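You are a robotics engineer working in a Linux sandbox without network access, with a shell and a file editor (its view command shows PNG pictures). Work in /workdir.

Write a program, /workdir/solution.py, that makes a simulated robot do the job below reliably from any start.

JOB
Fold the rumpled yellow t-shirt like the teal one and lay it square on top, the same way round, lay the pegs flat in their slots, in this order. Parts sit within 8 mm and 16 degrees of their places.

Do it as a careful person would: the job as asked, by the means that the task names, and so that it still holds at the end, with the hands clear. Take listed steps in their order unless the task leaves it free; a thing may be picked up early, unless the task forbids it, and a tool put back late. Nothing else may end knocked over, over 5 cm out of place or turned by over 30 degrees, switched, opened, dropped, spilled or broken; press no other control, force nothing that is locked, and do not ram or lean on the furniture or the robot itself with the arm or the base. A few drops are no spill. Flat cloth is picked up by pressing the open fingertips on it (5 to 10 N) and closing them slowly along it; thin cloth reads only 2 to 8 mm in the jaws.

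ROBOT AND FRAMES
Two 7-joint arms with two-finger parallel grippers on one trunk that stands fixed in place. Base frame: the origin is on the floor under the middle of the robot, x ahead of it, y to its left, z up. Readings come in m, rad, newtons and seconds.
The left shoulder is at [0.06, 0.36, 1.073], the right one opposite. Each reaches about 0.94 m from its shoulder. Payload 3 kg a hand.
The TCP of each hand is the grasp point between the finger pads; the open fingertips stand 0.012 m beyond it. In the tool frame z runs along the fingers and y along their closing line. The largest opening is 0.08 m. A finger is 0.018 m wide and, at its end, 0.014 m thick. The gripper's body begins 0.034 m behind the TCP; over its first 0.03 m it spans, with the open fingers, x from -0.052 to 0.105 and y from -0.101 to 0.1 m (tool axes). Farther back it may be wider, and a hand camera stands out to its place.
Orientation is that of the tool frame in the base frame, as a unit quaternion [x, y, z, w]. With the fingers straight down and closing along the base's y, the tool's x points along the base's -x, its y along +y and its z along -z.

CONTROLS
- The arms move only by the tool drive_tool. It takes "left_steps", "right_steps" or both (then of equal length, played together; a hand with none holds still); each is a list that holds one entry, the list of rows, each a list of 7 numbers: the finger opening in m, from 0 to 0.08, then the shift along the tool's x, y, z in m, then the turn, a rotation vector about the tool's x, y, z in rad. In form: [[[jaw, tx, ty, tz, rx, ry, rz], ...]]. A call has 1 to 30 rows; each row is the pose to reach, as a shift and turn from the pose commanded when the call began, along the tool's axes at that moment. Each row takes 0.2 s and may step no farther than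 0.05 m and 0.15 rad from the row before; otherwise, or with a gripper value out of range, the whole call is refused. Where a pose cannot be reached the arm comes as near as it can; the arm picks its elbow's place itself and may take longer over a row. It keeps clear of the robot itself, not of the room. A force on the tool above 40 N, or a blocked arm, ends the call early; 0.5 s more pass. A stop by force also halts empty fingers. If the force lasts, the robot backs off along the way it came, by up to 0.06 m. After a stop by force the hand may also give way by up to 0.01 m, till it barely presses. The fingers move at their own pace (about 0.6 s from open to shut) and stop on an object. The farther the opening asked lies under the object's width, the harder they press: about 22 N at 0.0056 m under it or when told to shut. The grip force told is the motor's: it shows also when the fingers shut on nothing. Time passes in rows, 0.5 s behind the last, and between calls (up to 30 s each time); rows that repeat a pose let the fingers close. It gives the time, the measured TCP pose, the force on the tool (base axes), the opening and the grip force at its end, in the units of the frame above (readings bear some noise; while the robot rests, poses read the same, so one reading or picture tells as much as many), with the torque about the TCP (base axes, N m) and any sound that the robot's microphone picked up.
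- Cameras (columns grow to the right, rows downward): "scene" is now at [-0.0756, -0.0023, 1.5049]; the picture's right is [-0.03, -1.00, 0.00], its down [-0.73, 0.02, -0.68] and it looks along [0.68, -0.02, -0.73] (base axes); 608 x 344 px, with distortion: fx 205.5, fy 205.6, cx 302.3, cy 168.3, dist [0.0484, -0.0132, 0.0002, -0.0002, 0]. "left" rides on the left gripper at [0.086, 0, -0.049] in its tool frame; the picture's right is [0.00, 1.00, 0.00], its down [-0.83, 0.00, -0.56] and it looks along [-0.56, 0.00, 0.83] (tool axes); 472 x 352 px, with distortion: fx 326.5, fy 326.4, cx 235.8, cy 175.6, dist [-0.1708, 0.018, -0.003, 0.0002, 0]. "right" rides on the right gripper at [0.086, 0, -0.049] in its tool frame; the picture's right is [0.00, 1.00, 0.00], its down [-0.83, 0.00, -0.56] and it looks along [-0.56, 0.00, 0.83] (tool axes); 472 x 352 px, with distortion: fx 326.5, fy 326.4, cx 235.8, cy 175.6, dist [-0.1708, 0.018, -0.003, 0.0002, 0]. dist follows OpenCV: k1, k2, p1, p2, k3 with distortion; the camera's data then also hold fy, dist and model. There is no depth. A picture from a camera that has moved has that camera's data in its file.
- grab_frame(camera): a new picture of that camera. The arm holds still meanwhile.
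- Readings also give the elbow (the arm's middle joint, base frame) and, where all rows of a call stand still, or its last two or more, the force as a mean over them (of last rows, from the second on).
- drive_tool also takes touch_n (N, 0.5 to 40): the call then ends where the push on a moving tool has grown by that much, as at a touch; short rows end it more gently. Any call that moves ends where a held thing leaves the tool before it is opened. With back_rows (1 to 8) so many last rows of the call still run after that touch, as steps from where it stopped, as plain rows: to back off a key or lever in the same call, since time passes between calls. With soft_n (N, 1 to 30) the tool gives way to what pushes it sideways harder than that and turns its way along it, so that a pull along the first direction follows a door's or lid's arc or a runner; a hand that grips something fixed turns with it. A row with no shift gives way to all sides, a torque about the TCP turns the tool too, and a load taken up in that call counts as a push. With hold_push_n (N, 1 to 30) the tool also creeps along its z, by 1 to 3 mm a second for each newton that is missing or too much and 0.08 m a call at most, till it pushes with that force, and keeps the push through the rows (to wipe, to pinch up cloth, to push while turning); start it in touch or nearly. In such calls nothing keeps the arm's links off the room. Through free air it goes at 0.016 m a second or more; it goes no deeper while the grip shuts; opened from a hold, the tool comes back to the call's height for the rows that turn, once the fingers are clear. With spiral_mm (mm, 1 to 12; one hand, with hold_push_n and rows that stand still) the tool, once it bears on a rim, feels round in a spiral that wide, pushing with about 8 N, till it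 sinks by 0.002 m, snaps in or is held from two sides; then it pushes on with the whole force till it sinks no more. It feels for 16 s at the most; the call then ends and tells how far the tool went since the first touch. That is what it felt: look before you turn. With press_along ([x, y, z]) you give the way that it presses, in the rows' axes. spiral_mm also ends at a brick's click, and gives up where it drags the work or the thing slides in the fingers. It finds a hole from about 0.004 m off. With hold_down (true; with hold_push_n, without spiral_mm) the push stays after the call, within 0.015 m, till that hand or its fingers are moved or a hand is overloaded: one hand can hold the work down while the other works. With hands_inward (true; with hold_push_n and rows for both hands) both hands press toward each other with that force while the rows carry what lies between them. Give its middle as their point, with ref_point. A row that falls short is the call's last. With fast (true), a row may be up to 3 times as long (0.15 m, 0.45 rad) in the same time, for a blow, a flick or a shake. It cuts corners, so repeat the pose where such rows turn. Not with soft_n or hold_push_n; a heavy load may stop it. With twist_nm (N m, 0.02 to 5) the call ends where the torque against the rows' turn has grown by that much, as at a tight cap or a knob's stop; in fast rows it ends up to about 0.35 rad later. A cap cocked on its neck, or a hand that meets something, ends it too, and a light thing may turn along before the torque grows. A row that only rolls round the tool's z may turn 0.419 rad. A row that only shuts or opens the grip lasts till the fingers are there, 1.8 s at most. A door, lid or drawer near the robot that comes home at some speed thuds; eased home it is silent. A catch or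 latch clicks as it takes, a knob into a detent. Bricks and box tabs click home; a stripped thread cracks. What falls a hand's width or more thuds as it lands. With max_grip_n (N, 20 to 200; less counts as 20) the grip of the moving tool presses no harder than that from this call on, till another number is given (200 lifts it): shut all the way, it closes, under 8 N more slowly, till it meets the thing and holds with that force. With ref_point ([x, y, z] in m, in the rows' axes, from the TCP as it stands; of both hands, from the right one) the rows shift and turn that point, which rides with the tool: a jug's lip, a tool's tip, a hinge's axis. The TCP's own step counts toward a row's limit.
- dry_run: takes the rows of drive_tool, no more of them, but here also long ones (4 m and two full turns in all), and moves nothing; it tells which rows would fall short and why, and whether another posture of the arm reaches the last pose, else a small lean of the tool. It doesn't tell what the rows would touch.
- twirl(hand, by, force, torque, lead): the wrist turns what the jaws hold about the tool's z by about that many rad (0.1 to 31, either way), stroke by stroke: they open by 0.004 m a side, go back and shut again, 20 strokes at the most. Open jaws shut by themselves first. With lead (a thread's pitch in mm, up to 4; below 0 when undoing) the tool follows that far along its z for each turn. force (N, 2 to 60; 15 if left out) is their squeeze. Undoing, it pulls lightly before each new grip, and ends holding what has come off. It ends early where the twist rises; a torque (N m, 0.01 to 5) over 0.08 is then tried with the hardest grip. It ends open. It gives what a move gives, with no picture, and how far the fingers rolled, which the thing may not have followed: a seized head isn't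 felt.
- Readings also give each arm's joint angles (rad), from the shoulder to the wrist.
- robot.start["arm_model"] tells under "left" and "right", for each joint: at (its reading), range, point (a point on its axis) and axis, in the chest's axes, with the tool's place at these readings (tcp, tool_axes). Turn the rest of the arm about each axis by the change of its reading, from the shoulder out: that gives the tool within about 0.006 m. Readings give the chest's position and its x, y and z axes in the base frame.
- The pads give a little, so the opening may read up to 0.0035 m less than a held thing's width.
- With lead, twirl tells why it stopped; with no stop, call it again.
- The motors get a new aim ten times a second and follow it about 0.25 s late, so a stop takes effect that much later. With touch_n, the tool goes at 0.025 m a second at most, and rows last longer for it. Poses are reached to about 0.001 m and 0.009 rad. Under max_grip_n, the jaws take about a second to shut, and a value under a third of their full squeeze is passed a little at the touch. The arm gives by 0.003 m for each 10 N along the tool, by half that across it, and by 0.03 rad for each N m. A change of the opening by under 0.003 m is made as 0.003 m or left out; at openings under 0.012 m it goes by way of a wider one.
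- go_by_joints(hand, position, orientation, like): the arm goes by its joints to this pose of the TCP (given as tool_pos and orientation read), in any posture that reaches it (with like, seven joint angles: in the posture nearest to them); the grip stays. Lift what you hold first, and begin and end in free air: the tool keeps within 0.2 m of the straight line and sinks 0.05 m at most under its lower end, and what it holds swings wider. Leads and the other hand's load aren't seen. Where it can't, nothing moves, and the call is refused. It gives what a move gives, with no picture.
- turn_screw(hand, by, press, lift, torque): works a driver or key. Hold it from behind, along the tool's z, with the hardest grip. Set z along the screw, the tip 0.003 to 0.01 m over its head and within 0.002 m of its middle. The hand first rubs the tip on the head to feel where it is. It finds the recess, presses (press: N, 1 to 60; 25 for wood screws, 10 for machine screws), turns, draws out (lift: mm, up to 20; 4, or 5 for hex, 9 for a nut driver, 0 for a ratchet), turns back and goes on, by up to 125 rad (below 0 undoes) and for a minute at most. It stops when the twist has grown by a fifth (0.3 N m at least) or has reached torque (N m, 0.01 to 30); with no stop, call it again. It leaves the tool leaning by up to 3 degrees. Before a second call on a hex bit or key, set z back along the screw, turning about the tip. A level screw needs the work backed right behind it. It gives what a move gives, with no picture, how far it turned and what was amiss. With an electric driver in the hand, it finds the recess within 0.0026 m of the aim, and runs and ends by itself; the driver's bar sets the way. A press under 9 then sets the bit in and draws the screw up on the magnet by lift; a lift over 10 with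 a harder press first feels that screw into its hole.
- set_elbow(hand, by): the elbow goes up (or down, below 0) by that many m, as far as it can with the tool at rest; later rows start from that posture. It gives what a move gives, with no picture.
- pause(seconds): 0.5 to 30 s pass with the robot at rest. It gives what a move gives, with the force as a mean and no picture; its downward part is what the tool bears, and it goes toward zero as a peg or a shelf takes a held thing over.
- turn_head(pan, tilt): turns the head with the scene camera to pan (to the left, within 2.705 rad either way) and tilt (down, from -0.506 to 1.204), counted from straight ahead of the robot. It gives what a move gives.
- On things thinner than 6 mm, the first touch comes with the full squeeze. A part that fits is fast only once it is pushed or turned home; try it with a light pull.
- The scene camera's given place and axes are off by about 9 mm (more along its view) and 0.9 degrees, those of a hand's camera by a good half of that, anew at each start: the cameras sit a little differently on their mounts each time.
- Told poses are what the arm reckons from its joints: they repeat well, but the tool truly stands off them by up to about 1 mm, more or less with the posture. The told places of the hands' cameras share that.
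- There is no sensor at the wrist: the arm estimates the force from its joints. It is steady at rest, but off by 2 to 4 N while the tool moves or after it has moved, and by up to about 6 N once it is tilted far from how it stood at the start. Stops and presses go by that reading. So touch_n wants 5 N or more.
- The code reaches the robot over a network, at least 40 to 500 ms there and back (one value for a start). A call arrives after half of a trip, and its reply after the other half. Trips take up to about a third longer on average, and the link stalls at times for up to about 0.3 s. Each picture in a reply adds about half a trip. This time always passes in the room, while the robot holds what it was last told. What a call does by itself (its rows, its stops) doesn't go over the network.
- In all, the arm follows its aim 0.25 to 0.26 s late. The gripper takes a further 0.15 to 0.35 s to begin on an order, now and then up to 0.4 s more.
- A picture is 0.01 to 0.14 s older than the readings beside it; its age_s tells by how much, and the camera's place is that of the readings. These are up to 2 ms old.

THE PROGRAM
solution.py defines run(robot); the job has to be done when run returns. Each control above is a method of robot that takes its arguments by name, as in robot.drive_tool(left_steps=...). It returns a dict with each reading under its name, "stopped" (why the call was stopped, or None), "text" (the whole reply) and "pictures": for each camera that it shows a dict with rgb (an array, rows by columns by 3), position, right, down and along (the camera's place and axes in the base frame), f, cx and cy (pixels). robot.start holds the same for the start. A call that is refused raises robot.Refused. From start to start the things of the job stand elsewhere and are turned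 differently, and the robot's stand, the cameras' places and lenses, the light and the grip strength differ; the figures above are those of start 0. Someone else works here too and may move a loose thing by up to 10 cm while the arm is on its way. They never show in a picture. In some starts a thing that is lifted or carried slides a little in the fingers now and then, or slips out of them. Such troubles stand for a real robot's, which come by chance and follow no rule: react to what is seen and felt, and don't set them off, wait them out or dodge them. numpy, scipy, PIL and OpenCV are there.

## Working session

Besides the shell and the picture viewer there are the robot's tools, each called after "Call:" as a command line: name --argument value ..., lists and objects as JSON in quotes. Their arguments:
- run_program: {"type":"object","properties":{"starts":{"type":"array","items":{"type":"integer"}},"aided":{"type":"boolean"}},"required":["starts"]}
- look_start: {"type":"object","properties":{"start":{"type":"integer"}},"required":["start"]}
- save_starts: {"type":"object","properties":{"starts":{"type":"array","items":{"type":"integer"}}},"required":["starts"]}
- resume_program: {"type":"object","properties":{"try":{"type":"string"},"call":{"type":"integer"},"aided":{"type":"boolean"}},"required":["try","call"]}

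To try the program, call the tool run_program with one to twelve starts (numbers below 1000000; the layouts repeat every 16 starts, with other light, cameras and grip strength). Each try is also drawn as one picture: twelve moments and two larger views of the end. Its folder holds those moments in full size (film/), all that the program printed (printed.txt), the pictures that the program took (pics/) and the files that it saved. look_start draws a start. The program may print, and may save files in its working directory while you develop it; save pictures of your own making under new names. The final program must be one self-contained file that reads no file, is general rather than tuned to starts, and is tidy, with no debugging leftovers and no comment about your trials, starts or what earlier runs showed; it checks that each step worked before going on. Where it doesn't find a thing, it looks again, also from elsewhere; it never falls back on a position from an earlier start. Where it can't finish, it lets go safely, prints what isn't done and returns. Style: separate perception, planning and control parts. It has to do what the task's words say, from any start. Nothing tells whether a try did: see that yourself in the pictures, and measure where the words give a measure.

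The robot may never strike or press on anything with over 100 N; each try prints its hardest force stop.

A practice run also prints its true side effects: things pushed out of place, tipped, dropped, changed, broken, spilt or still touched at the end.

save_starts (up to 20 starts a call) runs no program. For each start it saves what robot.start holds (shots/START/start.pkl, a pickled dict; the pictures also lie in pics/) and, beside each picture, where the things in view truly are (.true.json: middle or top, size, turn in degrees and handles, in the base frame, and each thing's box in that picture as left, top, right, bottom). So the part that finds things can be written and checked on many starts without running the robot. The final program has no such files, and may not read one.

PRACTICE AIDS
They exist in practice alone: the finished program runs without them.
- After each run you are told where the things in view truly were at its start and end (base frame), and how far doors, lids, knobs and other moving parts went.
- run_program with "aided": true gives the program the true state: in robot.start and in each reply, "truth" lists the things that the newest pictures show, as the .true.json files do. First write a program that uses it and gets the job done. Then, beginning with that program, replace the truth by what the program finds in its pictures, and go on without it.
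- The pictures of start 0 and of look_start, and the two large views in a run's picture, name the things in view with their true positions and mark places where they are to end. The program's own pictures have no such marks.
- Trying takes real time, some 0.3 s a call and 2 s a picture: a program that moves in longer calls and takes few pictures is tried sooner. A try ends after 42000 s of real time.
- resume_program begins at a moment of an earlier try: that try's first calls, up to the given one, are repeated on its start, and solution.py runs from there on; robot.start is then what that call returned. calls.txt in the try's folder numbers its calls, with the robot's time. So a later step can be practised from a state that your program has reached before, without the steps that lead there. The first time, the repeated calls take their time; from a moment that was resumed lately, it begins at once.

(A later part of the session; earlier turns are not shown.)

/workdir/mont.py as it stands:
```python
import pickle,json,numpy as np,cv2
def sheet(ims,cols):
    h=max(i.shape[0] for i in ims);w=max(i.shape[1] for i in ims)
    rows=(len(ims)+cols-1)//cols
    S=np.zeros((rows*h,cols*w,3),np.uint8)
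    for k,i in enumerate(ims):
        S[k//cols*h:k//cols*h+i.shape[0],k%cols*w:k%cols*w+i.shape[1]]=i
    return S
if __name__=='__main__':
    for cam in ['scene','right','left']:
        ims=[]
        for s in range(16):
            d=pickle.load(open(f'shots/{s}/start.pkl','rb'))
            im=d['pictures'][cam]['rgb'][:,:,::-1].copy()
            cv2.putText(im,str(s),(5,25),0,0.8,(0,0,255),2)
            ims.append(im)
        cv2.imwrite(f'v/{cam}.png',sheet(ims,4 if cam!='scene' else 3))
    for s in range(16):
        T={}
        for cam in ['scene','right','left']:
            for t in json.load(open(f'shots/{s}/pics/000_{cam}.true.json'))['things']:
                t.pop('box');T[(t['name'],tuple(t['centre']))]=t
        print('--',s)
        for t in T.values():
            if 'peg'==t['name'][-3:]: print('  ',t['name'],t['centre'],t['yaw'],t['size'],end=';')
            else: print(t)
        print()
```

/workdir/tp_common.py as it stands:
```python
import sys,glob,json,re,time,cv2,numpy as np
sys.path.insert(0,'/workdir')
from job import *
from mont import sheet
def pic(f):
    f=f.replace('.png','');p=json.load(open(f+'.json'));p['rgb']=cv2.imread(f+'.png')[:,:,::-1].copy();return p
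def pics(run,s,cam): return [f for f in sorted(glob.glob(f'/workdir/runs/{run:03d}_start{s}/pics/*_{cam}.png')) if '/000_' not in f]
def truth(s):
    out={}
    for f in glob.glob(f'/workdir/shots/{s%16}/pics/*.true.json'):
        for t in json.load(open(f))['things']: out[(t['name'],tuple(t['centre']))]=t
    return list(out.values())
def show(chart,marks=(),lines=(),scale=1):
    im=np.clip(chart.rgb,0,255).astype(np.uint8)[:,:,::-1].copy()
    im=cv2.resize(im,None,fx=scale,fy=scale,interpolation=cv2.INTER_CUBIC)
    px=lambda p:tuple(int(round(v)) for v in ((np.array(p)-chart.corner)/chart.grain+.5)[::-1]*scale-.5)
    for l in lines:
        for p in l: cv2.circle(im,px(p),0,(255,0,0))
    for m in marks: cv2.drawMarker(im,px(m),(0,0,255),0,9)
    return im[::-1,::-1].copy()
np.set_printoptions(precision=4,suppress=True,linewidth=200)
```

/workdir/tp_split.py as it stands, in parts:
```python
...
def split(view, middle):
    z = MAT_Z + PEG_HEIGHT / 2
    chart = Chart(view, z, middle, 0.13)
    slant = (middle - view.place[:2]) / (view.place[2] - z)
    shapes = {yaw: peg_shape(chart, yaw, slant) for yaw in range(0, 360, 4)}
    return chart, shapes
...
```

View /workdir/runs/042_start143/film.png

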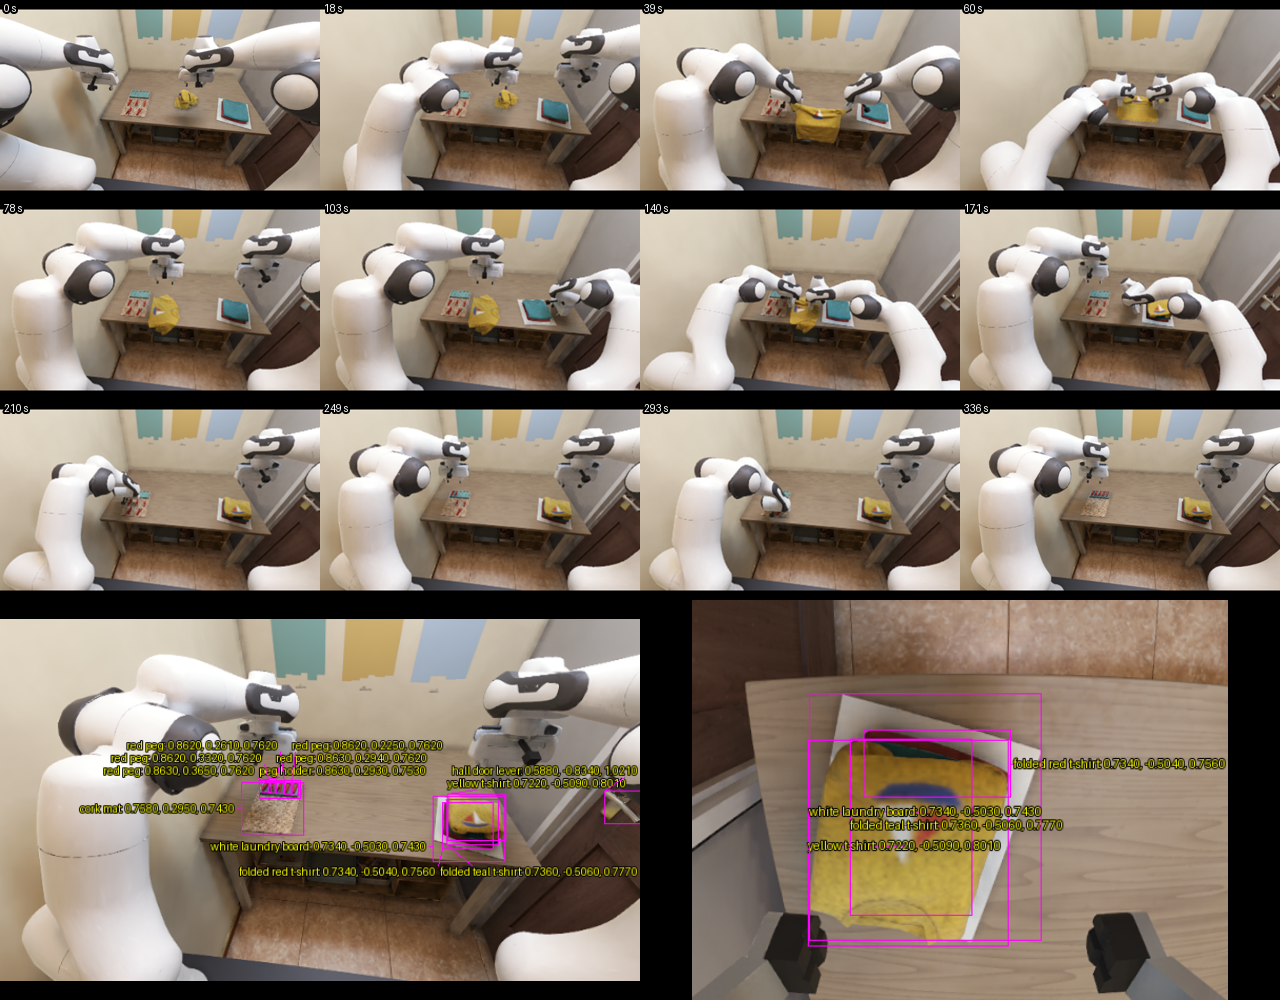

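```bash
cd /workdir && cat > tp_ev.py <<'E'
from tp_common import *
ims=[]
for s,a,b in((143,148,163),(146,174,188),(149,127,143),(149,161,176),(149,193,204)):
    F=[f for f in pics(42,s,'left') if a<int(f[-12:-9])<=b]
    print(s,[int(f[-12:-9]) for f in F])
    for f in F[-3:] if len(F)>=3 else F:
        im=cv2.resize(cv2.imread(f),(330,246));cv2.putText(im,f'{s} {f[-12:-9]}',(5,20),0,.7,(0,0,255),2);ims.append(im)
    ims+= [np.zeros((246,330,3),np.uint8)]*(-len(ims)%3)
    L=open(f'runs/042_start{s}/calls.txt').read().splitlines()
cv2.imwrite('v/a.png',sheet(ims,3))
for s in(140,147): print(s,[int(f[-13:-10]) for f in pics(42,s,'right')])
E
python3 tp_ev.py; head -c 400 runs/042_start143/pics/163_left.json
```

```text
143 [150, 152, 154, 163]
146 [176, 178, 180, 188]
149 [129, 131, 133, 143]
149 [163, 165, 167, 176]
149 [195, 197, 204]
140 [22, 51, 58, 65, 93, 99, 106]
147 [22, 51, 58, 67, 107, 114, 120]
{"position": [0.6099, 0.2696, 1.0898], "right": [0.0017, 1.0, 0.0046], "down": [0.9438, -0.0031, 0.3303], "along": [0.3303, 0.0037, -0.9438], "f": 326.5, "cx": 235.8, "cy": 175.6, "fy": 326.4, "dist": [-0.1708, 0.018, -0.003, 0.0002, 0], "model": "radial", "age_s": 0.121}
```

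View /workdir/v/a.png

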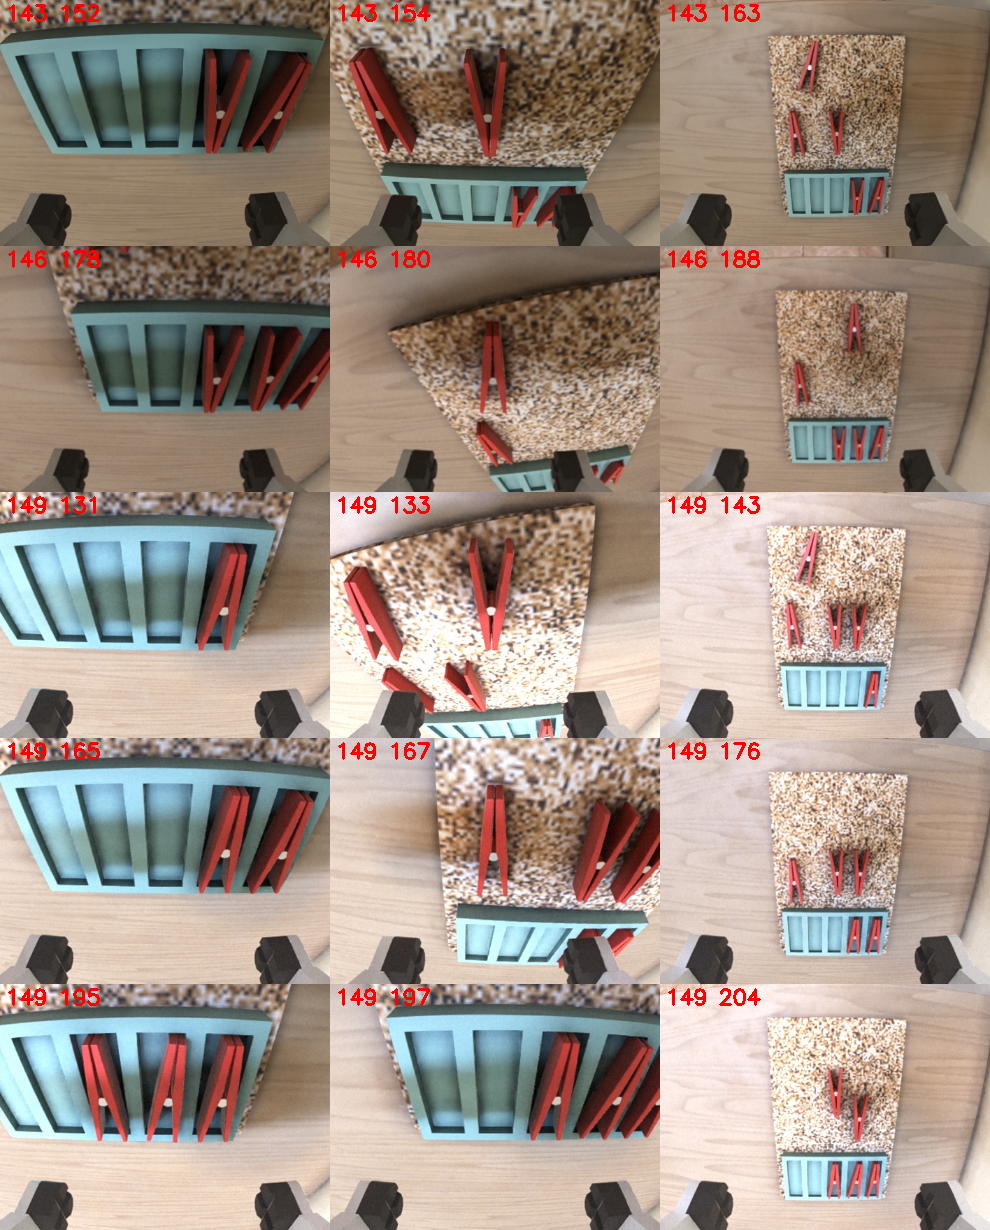

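```bash
cd /workdir && python3 - <<'E'
import glob
for s in(140,143,146,147,149):
    L=[l.split() for l in open(f'runs/042_start{s}/calls.txt')]
    P=sorted(glob.glob(f'runs/042_start{s}/pics/*.png'));P=[p for p in P if '/000_' not in p]
    out=[];k=0;t0=0
    for l in L:
        t=float(l[1])
        if l[3]=='grab_frame': out.append('['+P[k].split('/')[-1][:5]+']');k+=1
        else: out.append('%.1f'%(t-t0)+('' if l[3]=='drive_tool' else l[3]))
        t0=t
    txt=' '.join(out);print(s,k,len(P));print(txt[txt.find('[05'):] if s in(140,147) else txt[txt.find('[12'):]);print()
E
```

```text
140 45 45
[051_r] 5.3 8.2 1.4 3.3 [058_r] 4.9 9.0 1.5 3.7 [065_r] 3.3 1.8 [069_l] 1.9 [071_l] 1.8 2.5 2.8 1.3 7.0 4.9 4.3 3.6 1.3 1.8 1.9 4.5 2.3 [089_l] 3.5 2.4 [093_r] 4.9 8.5 1.5 3.9 [099_r] 5.4 8.7 1.4 3.5 [106_r] 1.6 2.0 [109_l] 2.6 [111_l] 1.4 1.6 1.3 0.9 1.4 1.5 1.3 [120_l] 1.3 1.9 1.6 1.0 2.4 [127_l] 2.9 [129_l] 1.6 [131_l] 2.5 [133_l] 1.4 1.7 1.2 0.9 1.8 1.5 1.3 [142_l] 1.3 1.8 1.3 1.0 2.5 [148_l] 2.9 [151_l] 1.5 [153_l] 2.0 [155_l] 1.4 1.6 1.3 0.9 1.3 1.4 1.3 [163_l] 1.3 1.8 1.6 1.0 2.5 [170_l] 2.7 [172_l] 1.5 [174_l] 2.6 [176_l] 1.4 1.7 1.2 0.9 1.8 1.3 1.2 [185_l] 1.3 1.9 1.7 0.9 2.5 [192_l] 2.8 [194_l] 1.6 [196_l] 2.1 [198_l] 1.3 1.7 1.3 0.8 1.5 1.5 1.2 [206_l] 1.3 1.8 1.6 1.0 2.5 [213_l] 2.7 [215_l] 1.6 [217_l] 3.0

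143 47 47
[126_l] 2.8 [128_l] 1.4 [130_l] 2.3 [132_l] 1.2 1.6 1.2 0.7 1.6 1.4 1.2 [141_l] 1.2 1.8 1.6 0.9 2.4 [148_l] 2.7 [150_l] 1.4 [152_l] 2.0 [154_l] 1.3 1.5 1.6 0.9 1.2 1.0 2.0 [163_l] 2.4 [165_l] 1.2 1.6 1.2 0.9 1.2 1.3 1.2 [173_l] 1.1 1.9 1.5 0.9 2.3 [180_l] 2.6 [182_l] 1.4 [184_l] 2.4 [186_l] 1.2 1.7 1.3 1.0 1.6 1.3 1.2 [195_l] 1.3 1.8 1.1 0.9 2.4 [201_l] 2.6 [204_l] 1.4 [206_l] 1.9 [208_l] 1.4 1.6 1.2 0.7 1.3 1.4 1.1 [216_l] 1.2 1.7 1.7 0.8 2.4 [223_l] 2.6 [225_l] 1.4 [227_l] 2.5

146 47 47
[123_l] 1.7 2.0 1.8 1.2 2.7 [130_l] 3.3 [132_l] 1.8 [135_l] 2.8 [137_l] 1.7 1.8 1.5 1.1 2.0 1.6 1.5 [146_l] 1.6 2.1 1.4 1.3 2.6 [152_l] 3.2 [154_l] 1.9 [157_l] 2.4 [159_l] 1.7 1.9 1.4 1.2 1.5 1.7 1.4 [167_l] 1.6 2.1 1.5 1.2 2.6 [174_l] 3.0 [176_l] 1.9 [178_l] 2.8 [180_l] 1.7 1.8 1.5 1.5 1.2 2.3 [188_l] 2.8 [190_l] 1.6 1.9 1.5 1.0 1.9 1.7 1.5 [199_l] 1.6 2.1 1.8 1.0 2.7 [205_l] 3.2 [208_l] 1.8 [210_l] 2.4 [212_l] 1.8 1.8 1.5 1.2 1.5 1.7 1.4 [220_l] 1.7 2.1 1.4 1.3 2.6 [227_l] 3.1 [229_l] 1.9 [231_l] 2.8

147 46 46
[051_r] 5.0 6.4 1.5 3.4 [058_r] 5.2 7.0 2.2 3.9 [067_r] 3.3 2.0 [070_l] 2.0 [073_l] 2.0 3.5 2.2 1.3 7.7 2.4 2.0 4.1 3.7 [086_l] 1.9 3.3 2.3 1.2 7.3 4.5 3.6 3.0 1.3 2.6 1.9 4.5 2.3 [104_l] 2.8 2.5 [107_r] 5.2 6.8 1.7 3.7 [114_r] 5.1 6.6 1.5 3.7 [120_r] 1.6 1.3 [123_l] 2.5 [125_l] 1.4 1.7 1.3 1.0 1.4 1.5 1.3 [134_l] 1.3 1.9 1.6 0.9 2.5 [141_l] 3.0 [143_l] 1.6 [145_l] 2.5 [147_l] 1.4 1.7 1.2 0.9 1.7 1.7 1.2 [156_l] 1.3 1.9 1.6 0.9 2.4 [163_l] 3.1 [165_l] 1.5 [167_l] 2.2 [169_l] 1.4 1.8 1.4 1.1 1.3 1.6 1.3 [178_l] 1.4 1.8 1.3 1.0 2.5 [184_l] 2.8 [186_l] 1.5 [188_l] 2.5 [191_l] 1.4 1.7 1.5 0.8 1.9 1.5 1.2 [199_l] 1.5 1.9 1.1 0.9 2.5 [206_l] 2.8 [208_l] 1.6 [210_l] 2.1 [212_l] 1.4 1.7 1.4 0.8 1.4 1.4 1.3 [220_l] 1.5 1.9 1.7 0.9 2.5 [227_l] 2.7 [229_l] 1.6 [231_l] 2.4

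149 50 50
[120_l] 1.1 1.8 1.1 0.9 2.3 [127_l] 2.8 [129_l] 1.4 [131_l] 2.4 [133_l] 1.2 1.6 1.1 0.9 1.5 1.0 0.9 2.0 [143_l] 2.4 [145_l] 1.5 1.5 1.1 0.8 1.8 1.3 1.1 [154_l] 1.2 1.7 1.5 0.7 2.3 [161_l] 2.9 [163_l] 1.4 [165_l] 1.9 [167_l] 1.2 1.5 1.0 1.2 1.4 1.0 1.9 [176_l] 2.4 [178_l] 1.2 1.6 1.3 0.8 1.3 1.5 1.2 [186_l] 1.1 1.8 0.9 0.7 2.4 [193_l] 2.5 [195_l] 1.3 [197_l] 1.7 1.5 2.5 1.0 1.9 [204_l] 2.3 [206_l] 1.2 1.6 1.1 0.9 1.5 1.3 1.2 [214_l] 1.2 1.7 1.2 0.8 2.3 [221_l] 2.6 [223_l] 1.4 [225_l] 2.3 [227_l] 1.2 1.5 1.2 0.8 1.9 1.3 1.2 [236_l] 1.3 1.7 1.2 0.8 2.4 [242_l] 2.6 [244_l] 1.4 [246_l] 2.2
```

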